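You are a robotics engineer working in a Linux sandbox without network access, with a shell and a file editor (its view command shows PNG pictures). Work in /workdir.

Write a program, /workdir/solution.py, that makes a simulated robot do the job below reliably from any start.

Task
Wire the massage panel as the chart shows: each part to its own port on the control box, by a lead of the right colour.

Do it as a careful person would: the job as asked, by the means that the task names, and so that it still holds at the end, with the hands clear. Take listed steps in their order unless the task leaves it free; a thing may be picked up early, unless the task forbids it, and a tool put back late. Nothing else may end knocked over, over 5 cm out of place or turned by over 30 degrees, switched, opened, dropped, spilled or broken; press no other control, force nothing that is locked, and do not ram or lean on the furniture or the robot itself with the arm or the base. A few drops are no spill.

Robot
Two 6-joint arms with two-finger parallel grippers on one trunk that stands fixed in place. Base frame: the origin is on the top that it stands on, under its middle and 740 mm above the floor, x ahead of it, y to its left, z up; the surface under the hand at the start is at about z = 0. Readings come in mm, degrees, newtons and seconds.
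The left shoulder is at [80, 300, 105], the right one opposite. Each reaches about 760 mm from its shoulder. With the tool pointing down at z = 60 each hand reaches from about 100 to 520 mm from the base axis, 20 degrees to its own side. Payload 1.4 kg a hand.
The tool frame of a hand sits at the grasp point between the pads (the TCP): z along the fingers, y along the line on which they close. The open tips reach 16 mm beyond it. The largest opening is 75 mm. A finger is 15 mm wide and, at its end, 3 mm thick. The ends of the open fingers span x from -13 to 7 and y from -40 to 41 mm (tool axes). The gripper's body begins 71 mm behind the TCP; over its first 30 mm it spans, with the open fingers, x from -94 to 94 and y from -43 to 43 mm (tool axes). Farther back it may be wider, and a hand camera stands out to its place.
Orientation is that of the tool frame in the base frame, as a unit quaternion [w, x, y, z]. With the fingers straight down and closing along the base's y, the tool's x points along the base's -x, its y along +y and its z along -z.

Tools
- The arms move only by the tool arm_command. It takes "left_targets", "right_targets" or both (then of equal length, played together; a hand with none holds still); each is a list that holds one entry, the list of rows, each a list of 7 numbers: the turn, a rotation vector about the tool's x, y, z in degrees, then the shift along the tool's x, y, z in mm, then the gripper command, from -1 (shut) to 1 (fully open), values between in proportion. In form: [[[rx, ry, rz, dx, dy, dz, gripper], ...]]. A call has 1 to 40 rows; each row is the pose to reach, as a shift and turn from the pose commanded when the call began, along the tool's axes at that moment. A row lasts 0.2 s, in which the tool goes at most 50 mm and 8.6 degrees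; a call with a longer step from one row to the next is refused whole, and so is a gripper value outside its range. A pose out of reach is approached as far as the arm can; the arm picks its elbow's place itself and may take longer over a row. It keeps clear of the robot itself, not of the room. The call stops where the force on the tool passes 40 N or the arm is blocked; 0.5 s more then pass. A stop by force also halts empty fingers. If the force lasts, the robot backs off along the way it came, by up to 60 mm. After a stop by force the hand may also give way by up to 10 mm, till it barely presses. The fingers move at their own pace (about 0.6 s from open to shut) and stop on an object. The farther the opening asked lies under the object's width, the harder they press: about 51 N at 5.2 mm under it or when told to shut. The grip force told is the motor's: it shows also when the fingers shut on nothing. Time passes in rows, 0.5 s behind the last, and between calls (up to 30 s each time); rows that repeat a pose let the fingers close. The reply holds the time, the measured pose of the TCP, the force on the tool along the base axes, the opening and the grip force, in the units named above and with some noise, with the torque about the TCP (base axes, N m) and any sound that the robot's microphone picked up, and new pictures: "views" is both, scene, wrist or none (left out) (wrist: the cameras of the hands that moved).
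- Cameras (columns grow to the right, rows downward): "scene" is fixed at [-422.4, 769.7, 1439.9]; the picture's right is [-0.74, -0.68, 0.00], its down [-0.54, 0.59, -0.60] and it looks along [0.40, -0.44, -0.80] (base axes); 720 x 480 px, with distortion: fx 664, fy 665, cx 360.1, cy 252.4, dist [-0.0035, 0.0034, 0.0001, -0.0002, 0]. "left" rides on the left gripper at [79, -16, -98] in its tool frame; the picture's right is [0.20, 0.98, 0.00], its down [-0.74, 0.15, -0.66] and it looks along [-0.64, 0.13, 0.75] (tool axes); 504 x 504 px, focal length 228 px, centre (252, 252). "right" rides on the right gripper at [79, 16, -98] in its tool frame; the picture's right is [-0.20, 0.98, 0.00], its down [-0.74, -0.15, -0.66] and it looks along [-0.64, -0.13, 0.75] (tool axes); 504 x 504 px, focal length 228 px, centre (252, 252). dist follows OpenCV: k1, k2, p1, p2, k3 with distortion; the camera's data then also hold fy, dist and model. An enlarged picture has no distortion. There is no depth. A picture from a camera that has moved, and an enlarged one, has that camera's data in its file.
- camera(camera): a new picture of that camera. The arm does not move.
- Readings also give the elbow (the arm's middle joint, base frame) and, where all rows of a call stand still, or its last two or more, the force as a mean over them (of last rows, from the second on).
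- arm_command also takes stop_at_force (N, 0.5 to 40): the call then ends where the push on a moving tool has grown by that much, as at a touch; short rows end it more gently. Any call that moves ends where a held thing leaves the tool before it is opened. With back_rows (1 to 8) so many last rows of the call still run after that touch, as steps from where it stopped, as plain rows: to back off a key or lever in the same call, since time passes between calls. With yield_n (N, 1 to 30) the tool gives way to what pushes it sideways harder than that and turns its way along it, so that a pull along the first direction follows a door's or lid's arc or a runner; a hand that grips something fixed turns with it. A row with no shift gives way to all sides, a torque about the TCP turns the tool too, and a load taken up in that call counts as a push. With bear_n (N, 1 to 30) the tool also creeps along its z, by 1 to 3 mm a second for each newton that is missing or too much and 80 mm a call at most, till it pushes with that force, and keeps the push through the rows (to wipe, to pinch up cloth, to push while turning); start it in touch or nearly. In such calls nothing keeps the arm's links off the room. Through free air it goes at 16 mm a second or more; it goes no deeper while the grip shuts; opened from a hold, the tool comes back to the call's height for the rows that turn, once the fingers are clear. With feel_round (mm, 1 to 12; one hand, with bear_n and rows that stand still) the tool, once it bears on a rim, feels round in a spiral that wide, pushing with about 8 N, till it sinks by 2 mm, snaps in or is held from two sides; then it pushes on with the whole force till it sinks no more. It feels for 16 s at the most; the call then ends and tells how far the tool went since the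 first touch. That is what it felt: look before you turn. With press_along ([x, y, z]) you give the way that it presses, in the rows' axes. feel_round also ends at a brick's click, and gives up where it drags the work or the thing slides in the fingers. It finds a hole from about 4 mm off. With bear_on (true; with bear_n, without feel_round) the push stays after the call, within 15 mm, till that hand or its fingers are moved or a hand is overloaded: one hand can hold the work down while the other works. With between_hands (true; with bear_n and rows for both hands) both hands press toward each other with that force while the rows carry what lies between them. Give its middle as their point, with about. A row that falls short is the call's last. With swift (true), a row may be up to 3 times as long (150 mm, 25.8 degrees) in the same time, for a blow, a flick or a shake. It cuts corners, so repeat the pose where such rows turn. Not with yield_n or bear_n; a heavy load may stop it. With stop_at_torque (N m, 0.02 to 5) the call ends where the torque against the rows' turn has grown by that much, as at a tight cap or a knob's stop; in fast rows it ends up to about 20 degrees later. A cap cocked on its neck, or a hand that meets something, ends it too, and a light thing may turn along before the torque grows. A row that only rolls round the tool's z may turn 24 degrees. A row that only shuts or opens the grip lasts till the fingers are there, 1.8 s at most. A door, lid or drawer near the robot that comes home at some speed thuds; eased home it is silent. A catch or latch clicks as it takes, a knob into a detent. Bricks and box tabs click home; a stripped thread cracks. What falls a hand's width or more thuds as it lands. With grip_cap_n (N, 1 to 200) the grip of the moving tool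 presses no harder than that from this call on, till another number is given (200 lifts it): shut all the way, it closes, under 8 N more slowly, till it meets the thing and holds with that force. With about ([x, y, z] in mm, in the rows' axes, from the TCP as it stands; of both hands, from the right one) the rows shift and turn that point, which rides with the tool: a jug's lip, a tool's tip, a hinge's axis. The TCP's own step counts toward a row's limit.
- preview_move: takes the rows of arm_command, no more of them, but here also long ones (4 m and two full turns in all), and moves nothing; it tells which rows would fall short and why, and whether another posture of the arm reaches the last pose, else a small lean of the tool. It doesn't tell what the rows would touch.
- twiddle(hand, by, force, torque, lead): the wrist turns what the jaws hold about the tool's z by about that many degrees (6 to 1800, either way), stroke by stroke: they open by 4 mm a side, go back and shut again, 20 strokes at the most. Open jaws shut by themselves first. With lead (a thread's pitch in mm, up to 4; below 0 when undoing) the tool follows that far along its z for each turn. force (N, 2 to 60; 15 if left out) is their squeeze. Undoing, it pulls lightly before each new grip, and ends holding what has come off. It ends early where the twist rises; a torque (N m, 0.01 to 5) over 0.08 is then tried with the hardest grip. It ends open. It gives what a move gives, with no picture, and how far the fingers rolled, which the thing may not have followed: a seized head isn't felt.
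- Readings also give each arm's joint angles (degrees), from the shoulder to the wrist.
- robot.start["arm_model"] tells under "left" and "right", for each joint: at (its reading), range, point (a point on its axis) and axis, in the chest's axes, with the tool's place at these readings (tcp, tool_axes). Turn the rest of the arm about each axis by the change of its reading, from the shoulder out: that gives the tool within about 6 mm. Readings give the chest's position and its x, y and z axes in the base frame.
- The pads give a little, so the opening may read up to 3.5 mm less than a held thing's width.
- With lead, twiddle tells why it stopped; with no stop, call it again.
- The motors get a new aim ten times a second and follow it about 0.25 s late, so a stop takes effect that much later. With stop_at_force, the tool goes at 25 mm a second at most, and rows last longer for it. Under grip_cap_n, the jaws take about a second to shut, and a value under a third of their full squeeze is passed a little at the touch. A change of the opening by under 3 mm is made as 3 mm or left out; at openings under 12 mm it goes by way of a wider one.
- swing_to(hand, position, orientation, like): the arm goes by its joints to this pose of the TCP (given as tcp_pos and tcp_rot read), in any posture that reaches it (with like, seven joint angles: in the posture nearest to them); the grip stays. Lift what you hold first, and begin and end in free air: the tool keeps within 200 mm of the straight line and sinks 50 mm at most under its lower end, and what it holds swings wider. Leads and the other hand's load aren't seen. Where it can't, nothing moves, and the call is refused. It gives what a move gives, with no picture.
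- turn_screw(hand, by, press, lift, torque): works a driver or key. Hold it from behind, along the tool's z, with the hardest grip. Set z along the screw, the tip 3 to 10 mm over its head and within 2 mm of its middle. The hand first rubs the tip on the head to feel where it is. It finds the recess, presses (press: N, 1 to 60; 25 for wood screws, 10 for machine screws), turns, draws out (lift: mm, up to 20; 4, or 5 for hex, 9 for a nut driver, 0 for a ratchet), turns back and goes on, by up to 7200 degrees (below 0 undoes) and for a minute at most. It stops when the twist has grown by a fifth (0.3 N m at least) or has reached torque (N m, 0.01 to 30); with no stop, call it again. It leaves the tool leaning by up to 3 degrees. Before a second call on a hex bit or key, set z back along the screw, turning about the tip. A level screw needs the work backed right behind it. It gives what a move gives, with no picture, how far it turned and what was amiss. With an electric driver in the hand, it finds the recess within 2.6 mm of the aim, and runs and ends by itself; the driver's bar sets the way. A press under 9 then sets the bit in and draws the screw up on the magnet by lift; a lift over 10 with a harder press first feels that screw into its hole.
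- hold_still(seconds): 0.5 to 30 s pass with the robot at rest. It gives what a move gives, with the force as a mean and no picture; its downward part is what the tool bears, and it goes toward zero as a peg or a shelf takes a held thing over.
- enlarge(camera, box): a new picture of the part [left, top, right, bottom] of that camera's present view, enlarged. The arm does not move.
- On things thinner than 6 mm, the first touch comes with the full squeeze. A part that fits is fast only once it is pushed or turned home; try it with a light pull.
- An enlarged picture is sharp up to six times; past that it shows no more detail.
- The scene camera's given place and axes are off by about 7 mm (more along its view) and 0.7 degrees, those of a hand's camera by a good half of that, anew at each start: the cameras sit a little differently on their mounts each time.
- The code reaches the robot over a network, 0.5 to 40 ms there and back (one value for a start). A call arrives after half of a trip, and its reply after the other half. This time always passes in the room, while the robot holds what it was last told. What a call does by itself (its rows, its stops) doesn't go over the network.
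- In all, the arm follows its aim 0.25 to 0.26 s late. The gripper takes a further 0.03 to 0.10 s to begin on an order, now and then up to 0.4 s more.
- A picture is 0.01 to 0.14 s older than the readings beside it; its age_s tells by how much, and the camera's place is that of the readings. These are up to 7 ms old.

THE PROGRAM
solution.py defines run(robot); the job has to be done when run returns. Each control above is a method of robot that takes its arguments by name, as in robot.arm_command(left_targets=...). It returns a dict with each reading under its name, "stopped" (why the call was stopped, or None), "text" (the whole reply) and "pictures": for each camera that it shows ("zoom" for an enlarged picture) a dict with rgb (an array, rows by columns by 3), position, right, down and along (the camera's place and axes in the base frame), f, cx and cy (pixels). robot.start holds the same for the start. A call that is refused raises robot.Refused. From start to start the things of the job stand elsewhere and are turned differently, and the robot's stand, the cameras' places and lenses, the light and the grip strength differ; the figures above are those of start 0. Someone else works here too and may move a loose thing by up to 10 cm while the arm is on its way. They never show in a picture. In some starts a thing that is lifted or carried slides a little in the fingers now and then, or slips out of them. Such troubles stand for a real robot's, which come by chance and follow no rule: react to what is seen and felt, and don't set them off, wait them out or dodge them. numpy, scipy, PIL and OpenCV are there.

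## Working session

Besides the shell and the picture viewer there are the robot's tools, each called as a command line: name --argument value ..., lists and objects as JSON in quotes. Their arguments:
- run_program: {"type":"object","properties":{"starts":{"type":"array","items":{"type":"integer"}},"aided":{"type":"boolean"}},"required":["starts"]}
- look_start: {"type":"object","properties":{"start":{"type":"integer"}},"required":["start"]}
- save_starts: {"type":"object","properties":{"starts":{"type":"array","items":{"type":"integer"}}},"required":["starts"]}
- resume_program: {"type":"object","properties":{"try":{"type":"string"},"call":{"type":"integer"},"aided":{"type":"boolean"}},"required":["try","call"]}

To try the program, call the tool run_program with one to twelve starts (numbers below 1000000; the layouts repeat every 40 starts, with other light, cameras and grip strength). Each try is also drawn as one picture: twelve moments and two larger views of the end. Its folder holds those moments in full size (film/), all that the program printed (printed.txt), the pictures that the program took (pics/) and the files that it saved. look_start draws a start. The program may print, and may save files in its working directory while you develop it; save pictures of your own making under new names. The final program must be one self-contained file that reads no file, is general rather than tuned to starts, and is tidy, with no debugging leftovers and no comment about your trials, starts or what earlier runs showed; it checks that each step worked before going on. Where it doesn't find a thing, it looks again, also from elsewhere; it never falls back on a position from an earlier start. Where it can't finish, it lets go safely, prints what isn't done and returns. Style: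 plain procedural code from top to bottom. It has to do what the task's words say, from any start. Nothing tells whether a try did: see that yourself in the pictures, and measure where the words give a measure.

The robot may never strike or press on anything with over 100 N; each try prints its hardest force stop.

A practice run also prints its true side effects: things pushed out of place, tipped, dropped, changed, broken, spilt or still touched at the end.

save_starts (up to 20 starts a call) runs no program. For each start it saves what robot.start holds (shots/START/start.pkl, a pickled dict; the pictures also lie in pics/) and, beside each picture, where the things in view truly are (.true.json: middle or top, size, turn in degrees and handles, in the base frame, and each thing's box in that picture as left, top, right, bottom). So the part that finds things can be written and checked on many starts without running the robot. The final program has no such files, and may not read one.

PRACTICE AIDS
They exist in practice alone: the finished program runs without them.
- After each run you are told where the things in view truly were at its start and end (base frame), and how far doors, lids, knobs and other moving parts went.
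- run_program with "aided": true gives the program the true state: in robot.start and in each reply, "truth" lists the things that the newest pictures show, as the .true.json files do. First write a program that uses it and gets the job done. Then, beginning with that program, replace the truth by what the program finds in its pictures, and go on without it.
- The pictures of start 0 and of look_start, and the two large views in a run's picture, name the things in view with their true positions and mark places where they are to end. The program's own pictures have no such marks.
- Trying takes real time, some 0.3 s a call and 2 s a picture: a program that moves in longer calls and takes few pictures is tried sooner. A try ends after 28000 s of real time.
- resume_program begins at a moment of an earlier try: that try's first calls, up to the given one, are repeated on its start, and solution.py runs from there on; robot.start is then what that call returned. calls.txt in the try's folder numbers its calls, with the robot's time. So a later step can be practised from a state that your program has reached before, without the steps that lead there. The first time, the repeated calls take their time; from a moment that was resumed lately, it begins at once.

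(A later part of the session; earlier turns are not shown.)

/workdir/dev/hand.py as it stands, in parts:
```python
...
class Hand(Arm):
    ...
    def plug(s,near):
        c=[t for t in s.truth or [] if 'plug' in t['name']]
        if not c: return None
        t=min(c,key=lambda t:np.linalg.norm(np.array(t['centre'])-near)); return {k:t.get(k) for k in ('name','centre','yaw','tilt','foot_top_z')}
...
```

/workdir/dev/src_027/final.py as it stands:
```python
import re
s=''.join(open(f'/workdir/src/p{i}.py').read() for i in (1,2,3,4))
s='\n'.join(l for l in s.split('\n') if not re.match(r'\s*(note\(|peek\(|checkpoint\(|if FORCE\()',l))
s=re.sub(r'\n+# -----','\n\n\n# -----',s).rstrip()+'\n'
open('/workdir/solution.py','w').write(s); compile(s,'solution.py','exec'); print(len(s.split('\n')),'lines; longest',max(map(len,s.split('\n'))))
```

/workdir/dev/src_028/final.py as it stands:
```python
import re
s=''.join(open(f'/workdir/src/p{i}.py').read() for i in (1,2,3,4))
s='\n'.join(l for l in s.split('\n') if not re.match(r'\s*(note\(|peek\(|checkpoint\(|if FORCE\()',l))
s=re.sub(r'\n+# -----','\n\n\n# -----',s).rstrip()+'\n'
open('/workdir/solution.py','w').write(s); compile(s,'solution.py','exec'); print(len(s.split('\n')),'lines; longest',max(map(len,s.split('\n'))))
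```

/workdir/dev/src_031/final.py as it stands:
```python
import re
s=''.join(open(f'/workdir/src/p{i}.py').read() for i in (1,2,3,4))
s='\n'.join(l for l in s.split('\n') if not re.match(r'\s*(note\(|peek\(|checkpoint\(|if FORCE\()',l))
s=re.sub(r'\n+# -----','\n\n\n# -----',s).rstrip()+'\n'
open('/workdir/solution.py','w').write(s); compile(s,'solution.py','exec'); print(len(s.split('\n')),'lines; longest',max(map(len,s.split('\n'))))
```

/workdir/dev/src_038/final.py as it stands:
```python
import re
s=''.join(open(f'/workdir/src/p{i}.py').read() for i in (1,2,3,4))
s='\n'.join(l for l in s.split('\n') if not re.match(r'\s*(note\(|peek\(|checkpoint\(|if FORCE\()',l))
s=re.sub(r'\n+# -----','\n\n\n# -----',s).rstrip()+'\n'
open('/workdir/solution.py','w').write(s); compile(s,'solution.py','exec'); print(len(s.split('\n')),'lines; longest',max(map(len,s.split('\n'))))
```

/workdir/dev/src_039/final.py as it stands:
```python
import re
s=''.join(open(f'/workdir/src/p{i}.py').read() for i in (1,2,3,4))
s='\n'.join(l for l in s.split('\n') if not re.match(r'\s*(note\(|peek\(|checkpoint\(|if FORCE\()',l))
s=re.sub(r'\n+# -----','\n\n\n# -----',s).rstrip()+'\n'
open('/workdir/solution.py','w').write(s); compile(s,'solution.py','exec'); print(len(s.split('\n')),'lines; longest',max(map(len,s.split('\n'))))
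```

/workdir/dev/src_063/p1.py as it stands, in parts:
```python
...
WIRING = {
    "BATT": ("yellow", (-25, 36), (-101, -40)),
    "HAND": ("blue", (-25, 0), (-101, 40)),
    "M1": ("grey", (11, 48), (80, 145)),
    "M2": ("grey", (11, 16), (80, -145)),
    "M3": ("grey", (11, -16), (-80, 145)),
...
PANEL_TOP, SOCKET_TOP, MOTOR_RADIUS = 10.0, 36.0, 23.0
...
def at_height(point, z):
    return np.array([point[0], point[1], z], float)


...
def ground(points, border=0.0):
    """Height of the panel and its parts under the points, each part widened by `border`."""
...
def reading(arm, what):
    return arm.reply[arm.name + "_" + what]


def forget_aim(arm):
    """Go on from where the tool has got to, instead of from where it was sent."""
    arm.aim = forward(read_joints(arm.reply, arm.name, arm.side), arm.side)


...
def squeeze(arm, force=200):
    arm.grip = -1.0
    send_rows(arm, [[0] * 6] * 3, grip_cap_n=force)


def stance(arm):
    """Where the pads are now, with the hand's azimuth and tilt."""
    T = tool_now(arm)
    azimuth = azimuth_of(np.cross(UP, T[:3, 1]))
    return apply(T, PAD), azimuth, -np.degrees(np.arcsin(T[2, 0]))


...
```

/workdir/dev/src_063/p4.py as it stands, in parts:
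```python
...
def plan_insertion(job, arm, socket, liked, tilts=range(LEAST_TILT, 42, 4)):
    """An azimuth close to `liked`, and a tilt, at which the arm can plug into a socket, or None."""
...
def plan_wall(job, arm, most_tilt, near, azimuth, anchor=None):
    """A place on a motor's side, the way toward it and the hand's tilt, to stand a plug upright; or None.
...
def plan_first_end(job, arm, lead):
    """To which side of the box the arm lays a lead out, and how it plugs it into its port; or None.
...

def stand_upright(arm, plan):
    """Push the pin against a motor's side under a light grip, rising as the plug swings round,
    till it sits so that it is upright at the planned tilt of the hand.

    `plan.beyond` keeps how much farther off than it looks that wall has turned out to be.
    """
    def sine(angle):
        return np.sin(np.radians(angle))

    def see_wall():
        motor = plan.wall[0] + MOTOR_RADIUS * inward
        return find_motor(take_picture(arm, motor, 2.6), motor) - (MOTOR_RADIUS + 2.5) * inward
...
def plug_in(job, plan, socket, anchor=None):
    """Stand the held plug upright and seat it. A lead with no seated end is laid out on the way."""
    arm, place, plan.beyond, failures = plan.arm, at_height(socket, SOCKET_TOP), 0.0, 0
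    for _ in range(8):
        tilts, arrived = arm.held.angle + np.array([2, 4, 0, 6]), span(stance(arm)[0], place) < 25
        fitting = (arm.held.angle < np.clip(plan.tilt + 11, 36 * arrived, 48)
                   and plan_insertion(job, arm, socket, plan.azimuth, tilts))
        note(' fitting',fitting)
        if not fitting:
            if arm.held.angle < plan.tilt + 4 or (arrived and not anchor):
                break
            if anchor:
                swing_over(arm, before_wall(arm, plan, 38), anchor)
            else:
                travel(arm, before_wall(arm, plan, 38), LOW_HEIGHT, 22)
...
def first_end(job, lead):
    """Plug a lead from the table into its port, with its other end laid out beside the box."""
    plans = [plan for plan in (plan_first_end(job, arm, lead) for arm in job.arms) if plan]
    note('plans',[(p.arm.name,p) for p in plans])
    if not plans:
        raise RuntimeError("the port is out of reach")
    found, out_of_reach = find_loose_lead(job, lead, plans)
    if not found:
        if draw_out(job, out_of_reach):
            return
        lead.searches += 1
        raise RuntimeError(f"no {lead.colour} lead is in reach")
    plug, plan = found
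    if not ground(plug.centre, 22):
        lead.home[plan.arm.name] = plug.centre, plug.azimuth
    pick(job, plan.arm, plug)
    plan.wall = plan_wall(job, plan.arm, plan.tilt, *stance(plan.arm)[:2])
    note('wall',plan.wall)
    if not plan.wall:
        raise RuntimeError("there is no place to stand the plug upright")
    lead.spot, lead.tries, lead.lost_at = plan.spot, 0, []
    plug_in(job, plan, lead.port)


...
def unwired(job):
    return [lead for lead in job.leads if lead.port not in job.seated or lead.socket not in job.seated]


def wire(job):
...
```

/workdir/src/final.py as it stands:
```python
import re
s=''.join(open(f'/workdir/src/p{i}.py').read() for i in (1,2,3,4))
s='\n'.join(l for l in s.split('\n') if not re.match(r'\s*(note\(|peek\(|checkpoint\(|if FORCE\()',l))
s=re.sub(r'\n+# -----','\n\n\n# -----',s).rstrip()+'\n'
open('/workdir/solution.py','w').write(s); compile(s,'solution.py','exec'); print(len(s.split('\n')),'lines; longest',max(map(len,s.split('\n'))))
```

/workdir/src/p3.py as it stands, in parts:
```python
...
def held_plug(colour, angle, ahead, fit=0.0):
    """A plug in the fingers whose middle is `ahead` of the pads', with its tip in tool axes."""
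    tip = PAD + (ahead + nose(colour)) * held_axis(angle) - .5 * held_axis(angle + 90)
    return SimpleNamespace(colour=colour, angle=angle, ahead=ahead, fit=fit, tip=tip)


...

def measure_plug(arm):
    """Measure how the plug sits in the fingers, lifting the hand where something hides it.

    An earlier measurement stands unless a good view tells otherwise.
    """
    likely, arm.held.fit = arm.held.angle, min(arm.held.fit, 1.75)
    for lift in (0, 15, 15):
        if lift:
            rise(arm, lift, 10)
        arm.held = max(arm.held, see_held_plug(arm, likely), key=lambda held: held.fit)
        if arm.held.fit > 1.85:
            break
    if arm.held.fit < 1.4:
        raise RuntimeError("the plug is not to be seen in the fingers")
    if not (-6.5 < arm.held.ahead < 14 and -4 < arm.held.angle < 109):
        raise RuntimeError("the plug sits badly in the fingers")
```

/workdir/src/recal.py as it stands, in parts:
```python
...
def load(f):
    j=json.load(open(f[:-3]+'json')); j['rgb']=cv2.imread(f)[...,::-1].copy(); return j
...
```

View /workdir/pics/m2.png

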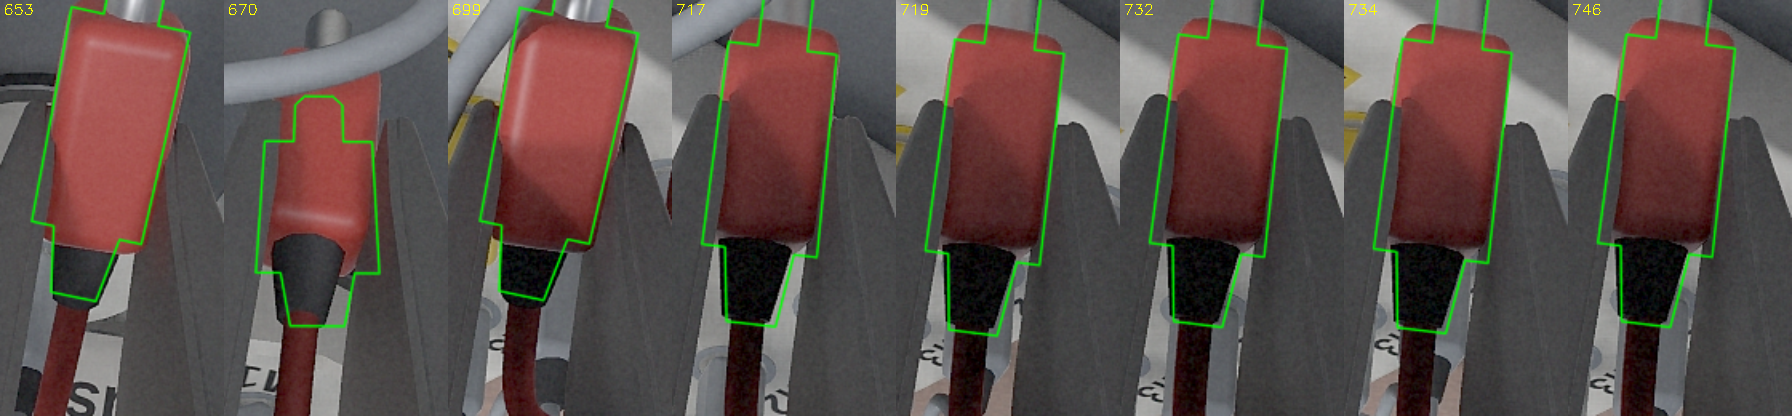

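View /workdir/pics/m1.png

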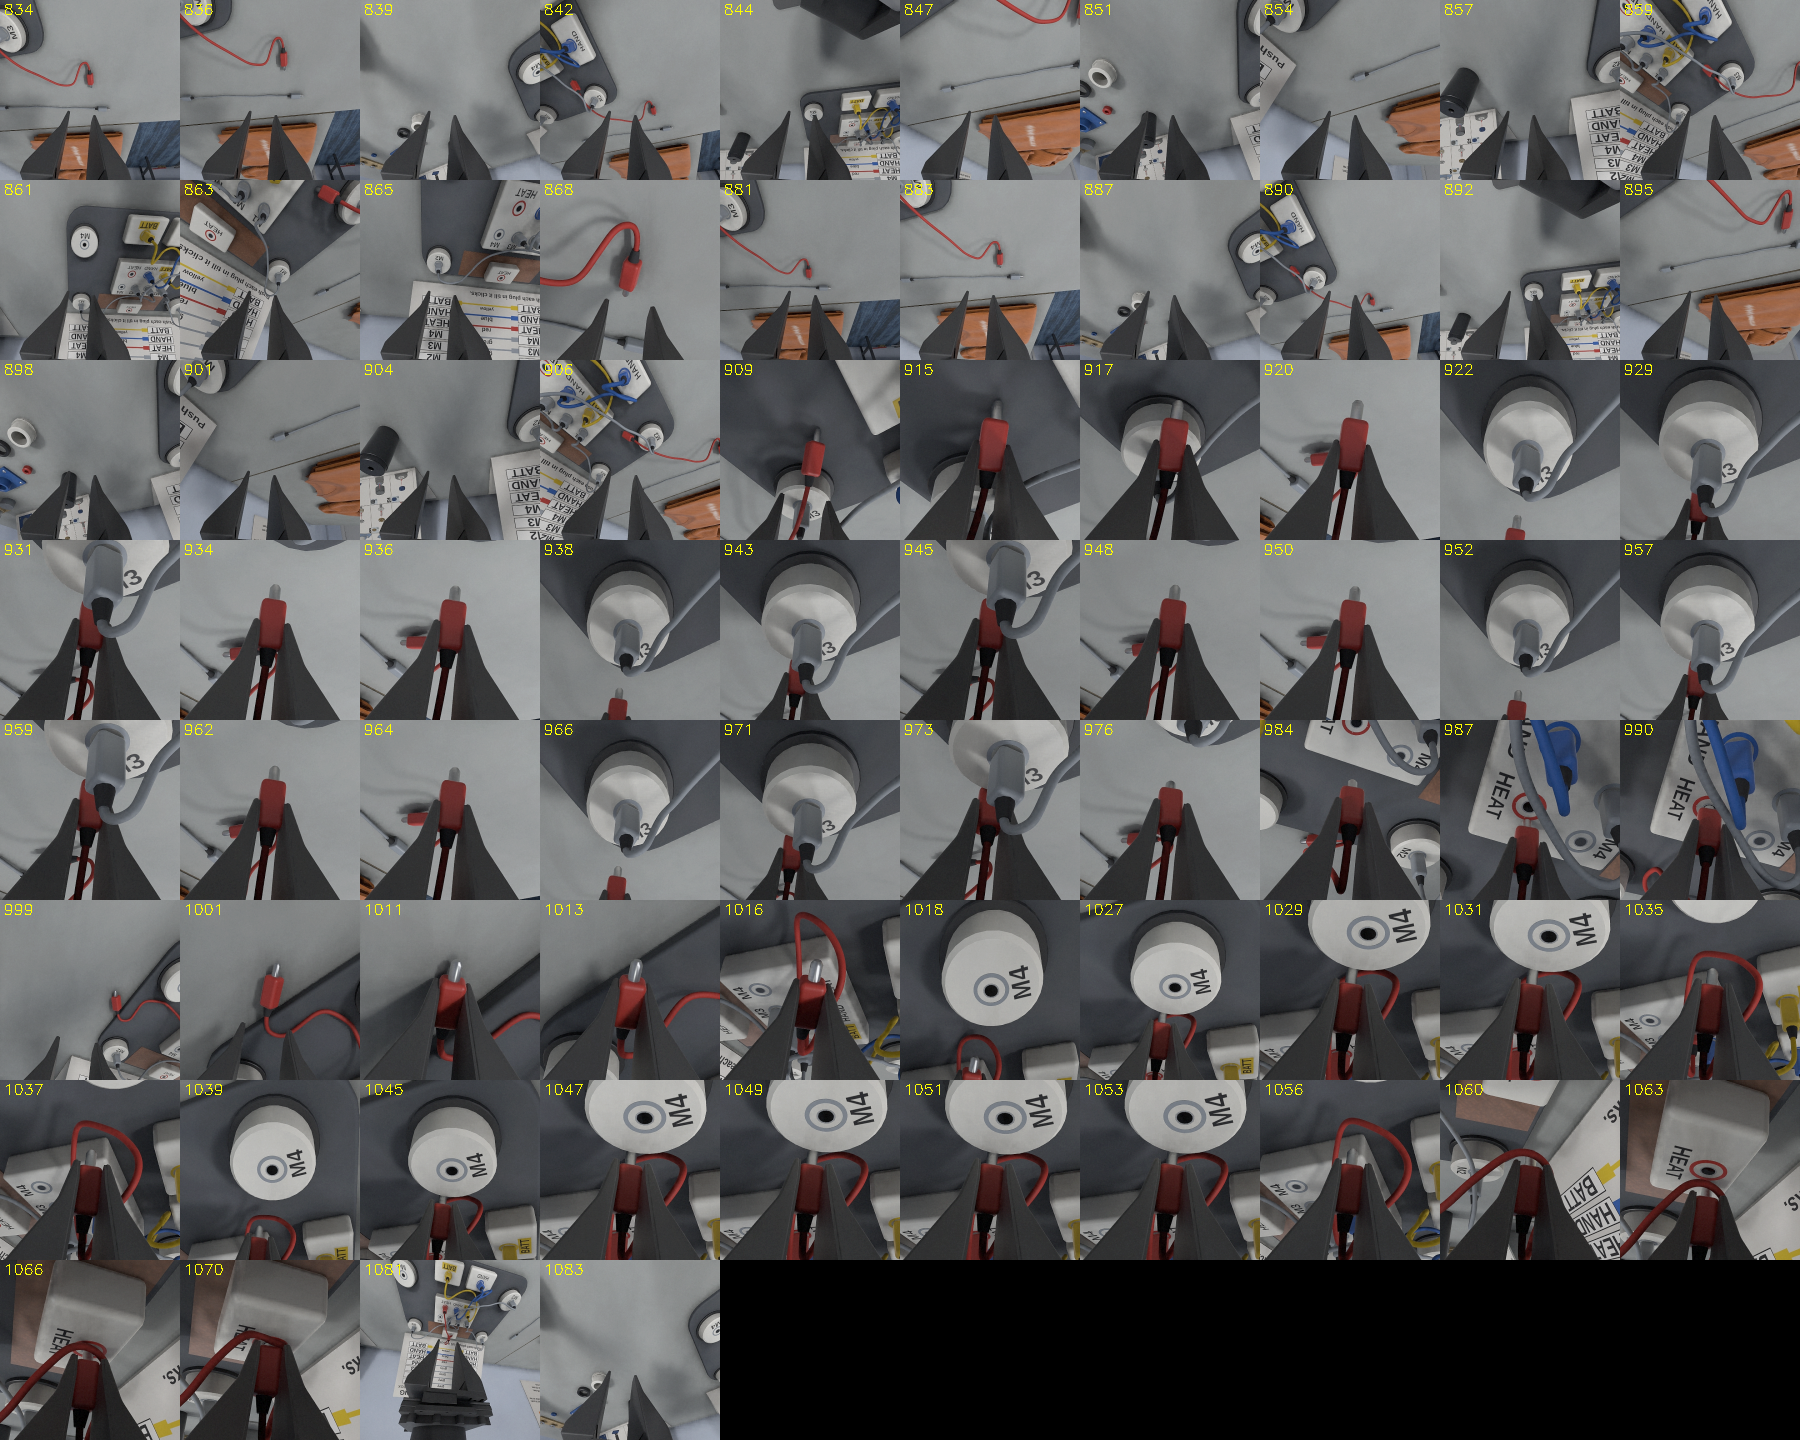

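```bash
cd /workdir/src; python3 - <<'E'
import glob,cv2,numpy as np
rows=[]
for run,a,b in (('253',402,450),('256',408,447),('249',787,812)):
    fs=[f for f in sorted(glob.glob(f'/workdir/runs/063_start{run}/pics/*zoom.png'),key=lambda f:int(f.split('/')[-1].split('_')[0])) if a<=int(f.split('/')[-1].split('_')[0])<=b][:9]
    ims=[]
    for f in fs:
        im=cv2.resize(cv2.imread(f),(210,210),interpolation=cv2.INTER_AREA); cv2.putText(im,run+' '+f.split('/')[-1][:3],(3,14),0,.5,(0,255,255),1); ims.append(im)
    while len(ims)<9: ims.append(0*ims[0])
    rows.append(np.hstack(ims))
cv2.imwrite('/workdir/pics/m.png',np.vstack(rows))
E
```

```text
(no output)
```

View /workdir/pics/m.png

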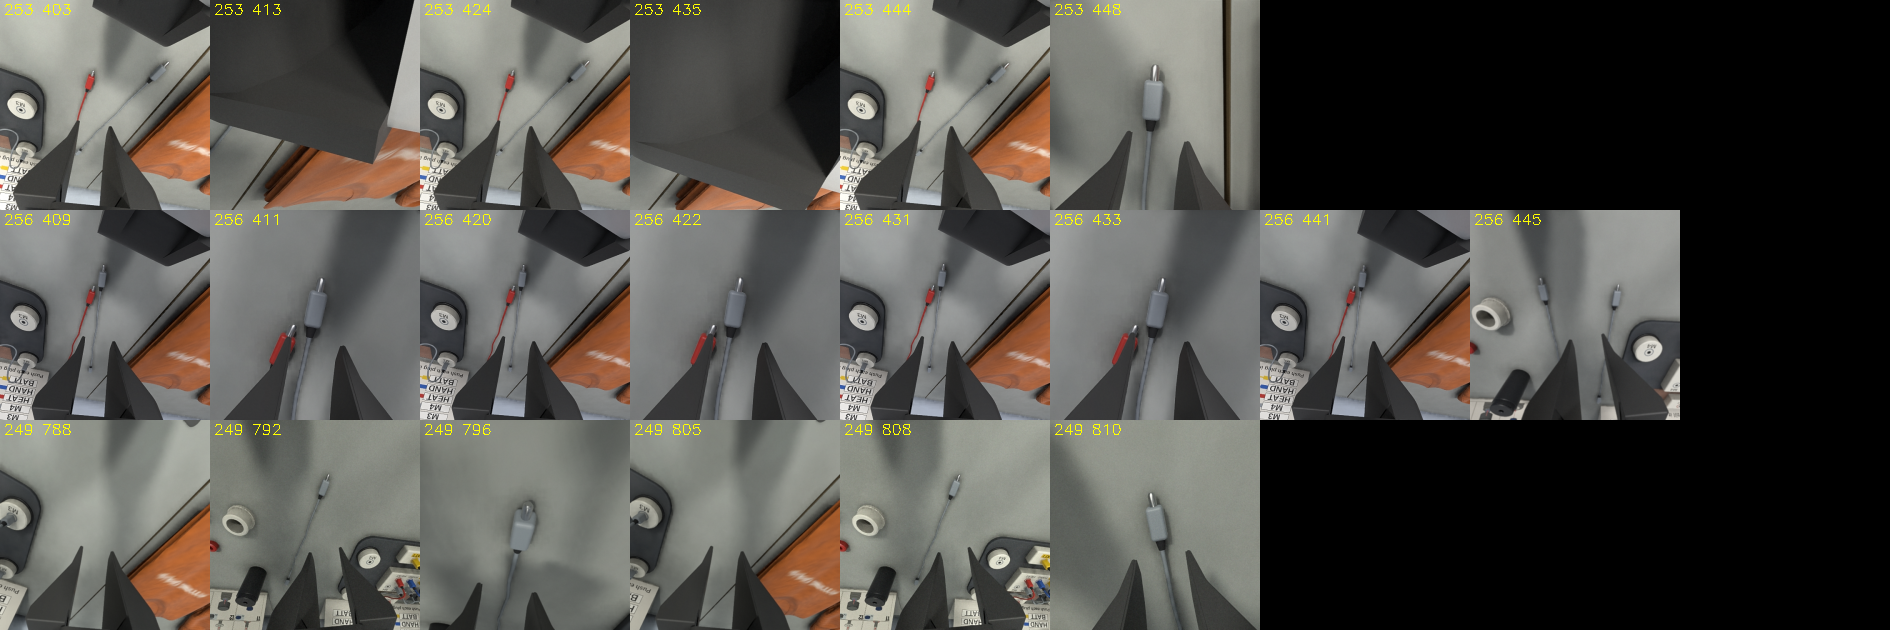

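```bash
cd /workdir/src; python3 - <<'E'
def edit(f,*pairs):
    s=open(f).read()
    for a,b in pairs:
        assert s.count(a)==1,a
        s=s.replace(a,b)
    open(f,'w').write(s)
edit('p3.py',
('''def measure_plug(arm):
''','''def sits_well(held):
    return -6.5 < held.ahead < 14 and -4 < held.angle < 109


def measure_plug(arm):
'''),
("        if arm.held.fit > 1.85:\n","        if arm.held.fit > 1.85 and sits_well(arm.held):\n"),
("    if not (-6.5 < arm.held.ahead < 14 and -4 < arm.held.angle < 109):\n","    if not sits_well(arm.held):\n"))
edit('p4.py',
('''    """Stand the held plug upright and seat it. A lead with no seated end is laid out on the way."""
    arm, place, plan.beyond, failures = plan.arm, at_height(socket, SOCKET_TOP), 0.0, 0
''','''    """Stand the held plug upright and seat it. A lead with no seated end is laid out on the way.

    If the plug won't swing all the way round, the hand makes up for it by leaning more than planned.
    """
    arm, place, plan.beyond, swings, failures = plan.arm, at_height(socket, SOCKET_TOP), 0.0, 0, 0
'''),
("np.clip(plan.tilt + 11, 36 * arrived, 48)","np.clip(plan.tilt + 5 + 6 * max(swings, 1), 36 * arrived, 48)"),
('''            stand_upright(arm, plan)
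            continue
''','''            stand_upright(arm, plan)
            swings += 1
            continue
'''),
("    if not ground(plug.centre, 22):\n        lead.home","    if not ground(plug.centre, 22) and (lead.colour == \"grey\" or plan.arm.name not in lead.home):\n        lead.home"))
E
python3 sq.py 063_start251 10 180 780 1100; ls ../runs/063_start251/pics | grep -E "(left|right).png" | sort -n | awk -F_ '$1>100' | tr '\n' ' '
```

```text
86
179_left.png 181_left.png 290_left.png 405_left.png 527_left.png 640_left.png 752_left.png 973_left.png 1085_left.png 
```

View /workdir/pics/m.png

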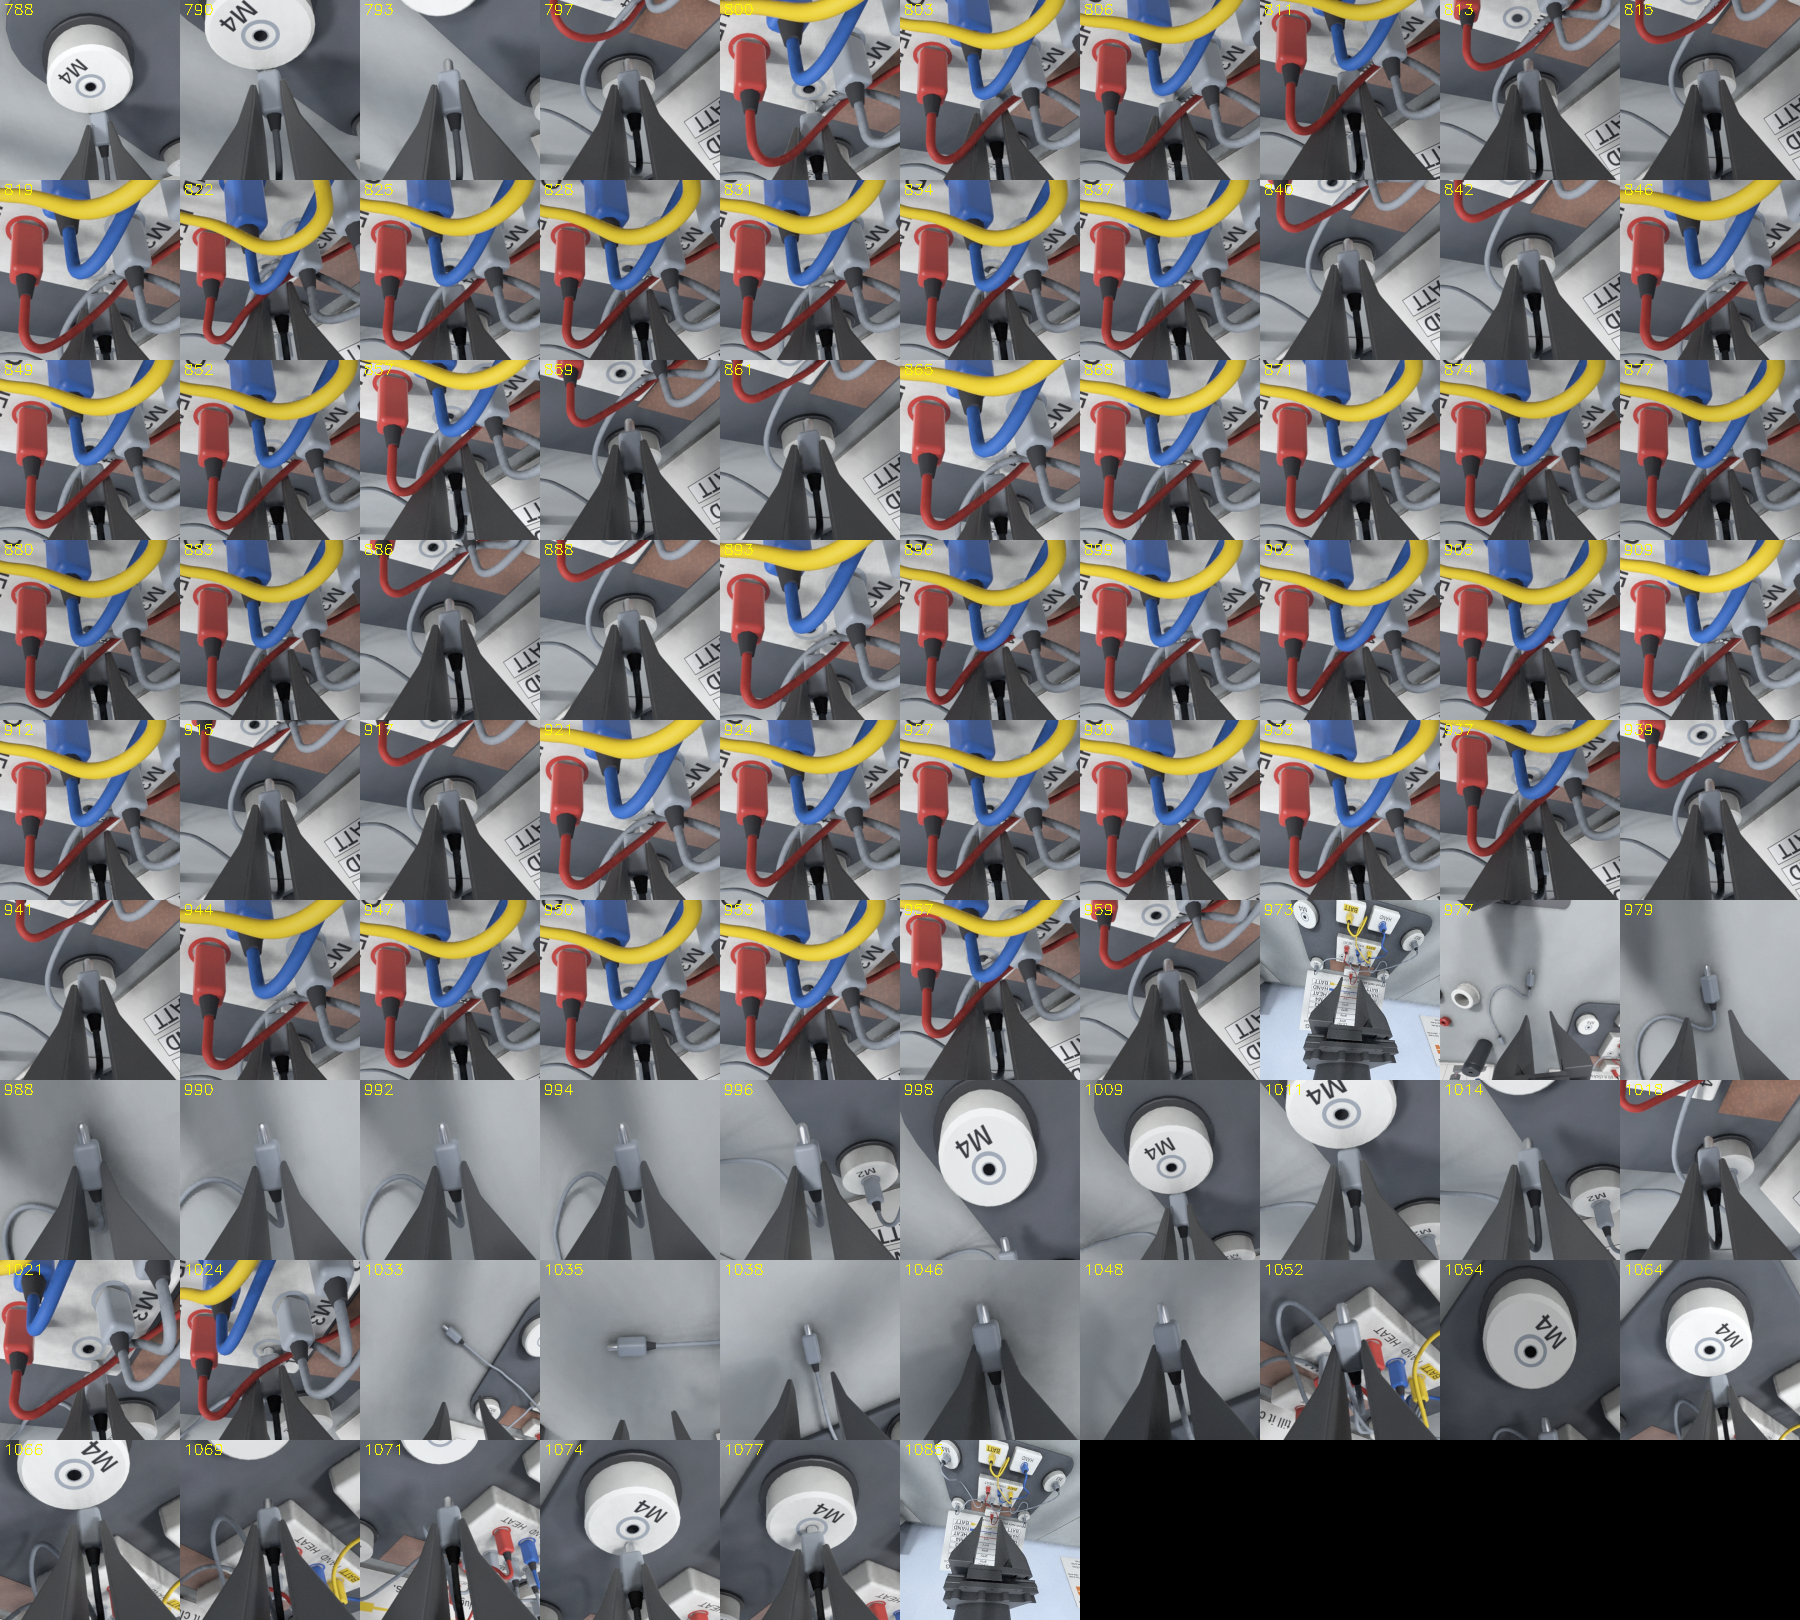

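```bash
cd /workdir/src; python3 - <<'E'
s=open('p4.py').read()
def rep(a,b):
    global s
    assert s.count(a)==1,a
    s=s.replace(a,b)
rep('''by leaning more than planned.
''','''by leaning more than planned.
    After a miss it comes from another side, as a cord may have hidden the socket.
''')
rep('''        fitting = (arm.held.angle < np.clip(plan.tilt + 5''','''        liked = plan.azimuth + (0, 20, -20, 60, -60)[failures % 5]
        fitting = (arm.held.angle < np.clip(plan.tilt + 5''')
rep("and plan_insertion(job, arm, socket, plan.azimuth, tilts))","and plan_insertion(job, arm, socket, liked, tilts))")
open('p4.py','w').write(s)
E
python3 map.py 063_start251 793 800; python3 recal.py 063_start251 left | tail -1 | cut -c1-30; python3 recal.py 063_start251 right | tail -1 | cut -c100-260
cat > turn_test.py <<'E'


import pickle
np.set_printoptions(precision=1, suppress=True, linewidth=170, legacy='1.25')
def note(*a):
    if a[0] in (' fitting',): print(*a)
    if a[0]=='  hop': print(a[1],a[7],end='; ')
def peek(*a): pass
def checkpoint(*a): pass
def FORCE(lead): return False
def run(robot):
    global push_home, push_again
    arms = []
    for name in ('left','right'):
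        arm = pickle.load(open(f'/workdir/dev/arm_063_start251_{name}.pkl', 'rb')); arm.robot, arm.reply = robot, robot.start
        arm.grip = 2 * reading(arm, 'finger_gap') / 75 - 1; forget_aim(arm); arms.append(arm)
    leads = [SimpleNamespace(name=name, colour=colour, port=port, socket=socket, spot=None, home={}, lost_at=[], tries=0, searches=0)
             for name, (colour, port, socket) in WIRING.items()]
    job = SimpleNamespace(arms=arms, busy=arm, leads=leads, seated={k: None for l in leads[:-1] for k in (l.port,l.socket)}, missed=[], abandoned=[], room=np.eye(4), first_seen=None)
    arm.grip=-1; squeeze(arm); arm.held=held_plug('grey',20,3); measure_plug(arm); print(arm.held)
    lead=leads[-1]; plan=plan_first_end(job,arm,lead); plan.wall=plan_wall(job,arm,plan.tilt,*stance(arm)[:2]); lead.spot=plan.spot
    real,again,n=push_home,push_again,[SKIP]
    def push_home(arm,tilt):
        n[0]-=1
        return n[0]<0 and real(arm,tilt)
    push_again=lambda *a: n[0]<0 and again(*a)
    plug_in(job,plan,lead.port)
    print('seated'); wire(job); print([l.name for l in unwired(job)])
E
cat p1.py p2.py p3.py p4.py turn_test.py > ../solution.py; echo "SKIP=4" >> ../solution.py; python3 -m py_compile ../solution.py
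```

```text
737 1018.5 enlarge 793
738 1021.8 arm_command 
739 1026.3 arm_command 
740 1027.6 arm_command 
741 1027.6 enlarge 797
742 1028.9 arm_command 
743 1031.8 arm_command 
744 1031.8 enlarge 800
745 1033.1 arm_command 
746 1036.0 arm_command 
8 ['/workdir/runs/063_start251
True [   0.1   -0.3    0.5    0.8   -0.6    3.2 -377.5  -33.2   -2.5   -0.1    0.2    0.1    8.    -1.5  -10.6]
```

resume_program --try "063_start251" --call 741

```text
start 251: the program ran to its end; ended at 1213 s after 145 calls; force stops 0; side effects: none; picture: runs/064_start251/film.png
truly, at the start (base frame, mm): grey lead middle [356.0, 253.0, 3.0]; grey plug middle [212.0, 253.0, 6.0], turned -90.0 degrees; grey plug middle [500.0, 253.0, 6.0], turned -90.0 degrees; grey lead middle [356.0, -187.0, 3.0]; grey plug middle [212.0, -187.0, 6.0], turned -90.0 degrees; grey plug middle [500.0, -187.0, 6.0], turned -90.0 degrees; grey lead middle [386.0, 364.0, 3.0]; grey plug middle [244.0, 341.0, 6.0], turned -81.0 degrees; grey plug middle [528.0, 386.0, 6.0], turned -81.0 degrees; grey lead middle [341.0, -308.0, 3.0]; grey plug middle [205.0, -260.0, 6.0], turned -110.0 degrees; grey plug middle [476.0, -357.0, 6.0], turned -110.0 degrees; red lead middle [356.0, 291.0, 3.0]; red plug middle [212.0, 291.0, 6.0], turned -90.0 degrees; red plug middle [500.0, 291.0, 6.0], turned -90.0 degrees; blue lead middle [342.0, -221.0, 3.0]
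truly, at the end (base frame, mm): grey lead middle [413.0, 138.0, 60.0]; grey plug middle [392.0, 81.0, 47.0], turned -21.0 degrees; grey plug middle [461.0, 178.0, 47.0], turned -16.0 degrees; grey lead middle [369.0, 107.0, 77.0]; grey plug middle [392.0, 17.0, 48.0], turned -1.0 degrees; grey plug middle [301.0, 178.0, 47.0], turned 29.0 degrees; grey lead middle [413.0, -34.0, 64.0]; grey plug middle [392.0, 49.0, 47.0], turned -162.0 degrees; grey plug middle [461.0, -112.0, 47.0], turned -68.0 degrees; grey lead middle [371.0, -81.0, 74.0]; grey plug middle [391.0, -15.0, 49.0], turned -140.0 degrees; grey plug middle [301.0, -112.0, 47.0], turned 137.0 degrees; red lead middle [426.0, 17.0, 56.0]; red plug middle [355.0, -3.0, 48.0], turned -169.0 degrees; red plug middle [476.0, 33.0, 47.0], turned 168.0 degrees; blue lead middle [339.0, 80.0, 64.0]
namespace(colour='grey', angle=24.0, ahead=2.8000000000000096, fit=2.5002343116162304, tip=array([ 7.1,  0.3, 33.4]))
 fitting namespace(cost=10.0, azimuth=130, tilt=26.0)
0 [-6.7  9.3]; 1 [-3.8  2.3]; 2 [ 3.1 -3. ];  fitting namespace(cost=0.0, azimuth=140, tilt=26.0)
0 [-8.4  9.5]; 1 [-1.9 -0.7]; 2 [ 0.6 -2.4];  fitting namespace(cost=30.0, azimuth=130, tilt=26.0)
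0 [-7.   9.5]; 1 [-2.1 -5.7]; 2 [-0.7  4.3]; 3 [0.7 1.7]; 4 [ 3.3 -7.9];  fitting namespace(cost=10.0, azimuth=190, tilt=26.0)
0 [-10.6  -2. ]; 1 [-4.6 -1. ]; 2 [ 3.4 -0.8];  fitting namespace(cost=70.0, azimuth=130, tilt=26.0)
0 [-8.  11.5]; 1 [2.2 0.3]; 2 [-9.9  9.4]; 3 [ 4.3 -8.8]; 4 [ 2.2 -1. ]; seated
 fitting False
 fitting namespace(cost=0.0, azimuth=-133.17203175569497, tilt=17.0)
0 [-7.4 -6.3]; 1 [-0.5 -2.3]; 2 [2.6 1.7]; []
```

```bash
cd /workdir/src; python3 final.py; diff ../dev/final_063.py ../solution.py; ls ../runs/064_start251/pics | grep png | sort -n | awk -F_ '$1>790' | tr '\n' ' '; python3 sq.py 064_start251 8 230 798 905
```

```text
1795 lines; longest 117
978a979,982
> def sits_well(held):
>     return -6.5 < held.ahead < 14 and -4 < held.angle < 109
> 
> 
989c993
<         if arm.held.fit > 1.85:
---
>         if arm.held.fit > 1.85 and sits_well(arm.held):
993c997
<     if not (-6.5 < arm.held.ahead < 14 and -4 < arm.held.angle < 109):
---
>     if not sits_well(arm.held):
1579,1580c1583,1588
<     """Stand the held plug upright and seat it. A lead with no seated end is laid out on the way."""
<     arm, place, plan.beyond, failures = plan.arm, at_height(socket, SOCKET_TOP), 0.0, 0
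---
>     """Stand the held plug upright and seat it. A lead with no seated end is laid out on the way.
> 
>     If the plug won't swing all the way round, the hand makes up for it by leaning more than planned.
>     After a miss it comes from another side, as a cord may have hidden the socket.
>     """
>     arm, place, plan.beyond, swings, failures = plan.arm, at_height(socket, SOCKET_TOP), 0.0, 0, 0
1583,1584c1591,1593
<         fitting = (arm.held.angle < np.clip(plan.tilt + 11, 36 * arrived, 48)
<                    and plan_insertion(job, arm, socket, plan.azimuth, tilts))
---
>         liked = plan.azimuth + (0, 20, -20, 60, -60)[failures % 5]
>         fitting = (arm.held.angle < np.clip(plan.tilt + 5 + 6 * max(swings, 1), 36 * arrived, 48)
>                    and plan_insertion(job, arm, socket, liked, tilts))
1592a1602
>             swings += 1
1683c1693
<     if not ground(plug.centre, 22):
---
>     if not ground(plug.centre, 22) and (lead.colour == "grey" or plan.arm.name not in lead.home):
798_zoom.png 800_zoom.png 802_zoom.png 806_zoom.png 809_zoom.png 812_zoom.png 815_zoom.png 817_zoom.png 820_zoom.png 823_zoom.png 826_zoom.png 828_zoom.png 830_zoom.png 834_zoom.png 837_zoom.png 840_zoom.png 843_zoom.png 846_zoom.png 848_zoom.png 850_zoom.png 854_zoom.png 857_zoom.png 860_zoom.png 863_zoom.png 865_zoom.png 868_zoom.png 871_zoom.png 874_zoom.png 877_zoom.png 880_zoom.png 889_zoom.png 891_zoom.png 894_zoom.png 900_zoom.png 902_zoom.png 906_zoom.png 908_zoom.png 917_zoom.png 919_zoom.png 921_zoom.png 923_zoom.png 926_zoom.png 928_zoom.png 931_zoom.png 934_zoom.png 937_zoom.png 945_left.png 35
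```

View /workdir/pics/m.png

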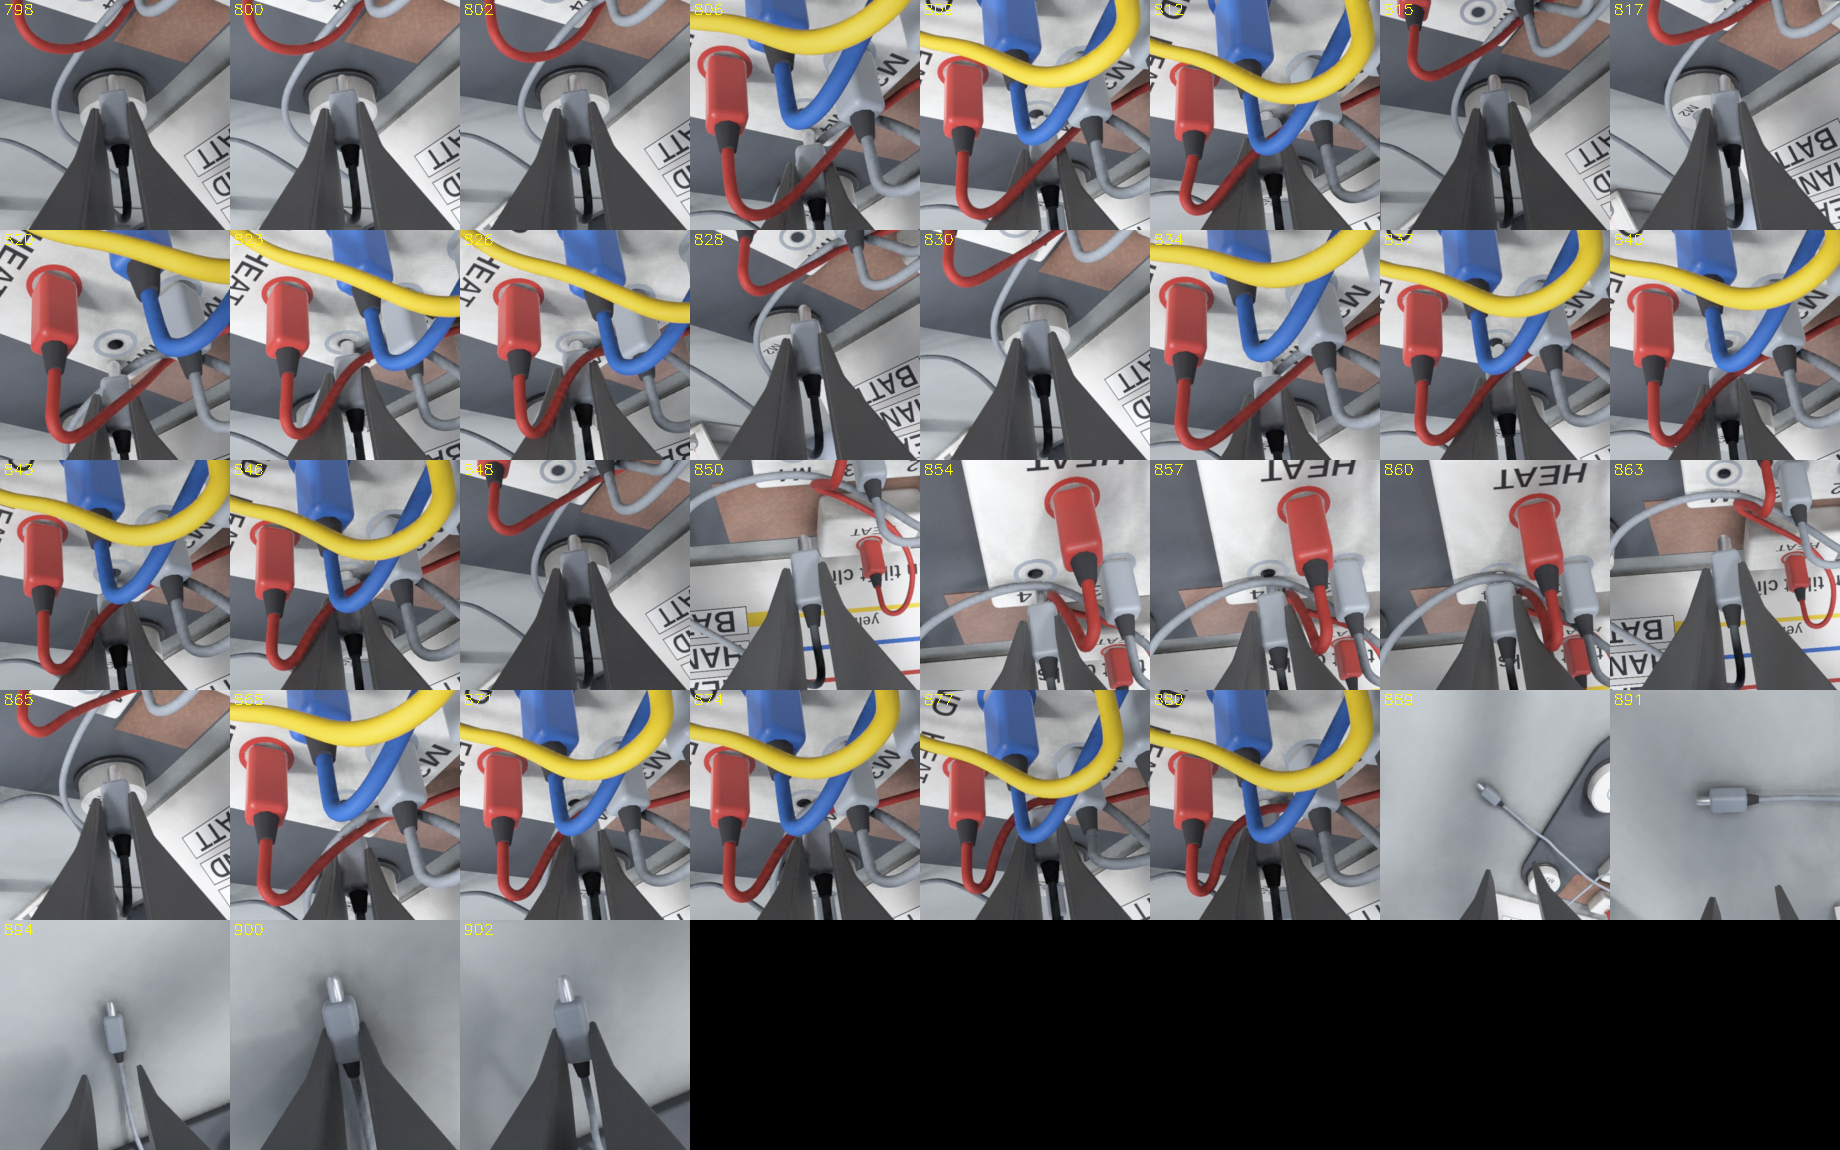

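```bash
cd /workdir/src; sed -i 's/(0, 20, -20, 60, -60)\[failures % 5\]/(0, 20, -20)[failures % 3]/' p4.py; grep -n "failures % 3" p4.py; cat p1.py p2.py p3.py p4.py turn_test.py > ../solution.py; echo "SKIP=1" >> ../solution.py; python3 -m py_compile ../solution.py
```

```text
610:        liked = plan.azimuth + (0, 20, -20)[failures % 3]
```

resume_program --try "063_start251" --call 741

```text
start 251: the program ran to its end; ended at 1148 s after 91 calls; force stops 0; side effects: none; picture: runs/065_start251/film.png
truly, at the start (base frame, mm): grey lead middle [356.0, 253.0, 3.0]; grey plug middle [212.0, 253.0, 6.0], turned -90.0 degrees; grey plug middle [500.0, 253.0, 6.0], turned -90.0 degrees; grey lead middle [356.0, -187.0, 3.0]; grey plug middle [212.0, -187.0, 6.0], turned -90.0 degrees; grey plug middle [500.0, -187.0, 6.0], turned -90.0 degrees; grey lead middle [386.0, 364.0, 3.0]; grey plug middle [244.0, 341.0, 6.0], turned -81.0 degrees; grey plug middle [528.0, 386.0, 6.0], turned -81.0 degrees; grey lead middle [341.0, -308.0, 3.0]; grey plug middle [205.0, -260.0, 6.0], turned -110.0 degrees; grey plug middle [476.0, -357.0, 6.0], turned -110.0 degrees; red lead middle [356.0, 291.0, 3.0]; red plug middle [212.0, 291.0, 6.0], turned -90.0 degrees; red plug middle [500.0, 291.0, 6.0], turned -90.0 degrees; blue lead middle [342.0, -221.0, 3.0]
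truly, at the end (base frame, mm): grey lead middle [412.0, 138.0, 60.0]; grey plug middle [392.0, 81.0, 47.0], turned -21.0 degrees; grey plug middle [461.0, 178.0, 47.0], turned -16.0 degrees; grey lead middle [368.0, 106.0, 80.0]; grey plug middle [392.0, 17.0, 47.0], turned -1.0 degrees; grey plug middle [301.0, 178.0, 47.0], turned 29.0 degrees; grey lead middle [415.0, -34.0, 64.0]; grey plug middle [392.0, 49.0, 47.0], turned -162.0 degrees; grey plug middle [461.0, -112.0, 47.0], turned -68.0 degrees; grey lead middle [381.0, -82.0, 89.0]; grey plug middle [392.0, -15.0, 47.0], turned -129.0 degrees; grey plug middle [301.0, -112.0, 48.0], turned 137.0 degrees; red lead middle [428.0, 23.0, 57.0]; red plug middle [356.0, -3.0, 48.0], turned -169.0 degrees; red plug middle [476.0, 33.0, 47.0], turned 168.0 degrees; blue lead middle [339.0, 80.0, 64.0]
namespace(colour='grey', angle=24.0, ahead=2.8000000000000096, fit=2.5137180143578837, tip=array([ 7.1,  0.3, 33.4]))
 fitting namespace(cost=10.0, azimuth=130, tilt=26.0)
0 [-5.9  9.9]; 1 [-4.2  1.7]; 2 [1.4 2.4]; 3 [-2.8 -1.4]; 4 [ 2.1 -2.4]; 5 [ 2.4 -2.5];  fitting namespace(cost=0.0, azimuth=140, tilt=26.0)
0 [-8.2  8.8]; 1 [ 1.2 -2.8]; seated
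 fitting False
 fitting namespace(cost=0.0, azimuth=-133.17203175569497, tilt=20.0)
0 [-8.9 -9.1]; 1 [1.1 0.4]; []
```

```bash
cd /workdir/src; python3 final.py; cp ../solution.py ../dev/final_066.py; mkdir -p ../dev/src_066; cp p[1-4].py ../dev/src_066/; grep -c "note(\|peek(\|checkpoint\|FORCE\|open(\|pickle\|SKIP" ../solution.py
```

```text
1795 lines; longest 117
0
```

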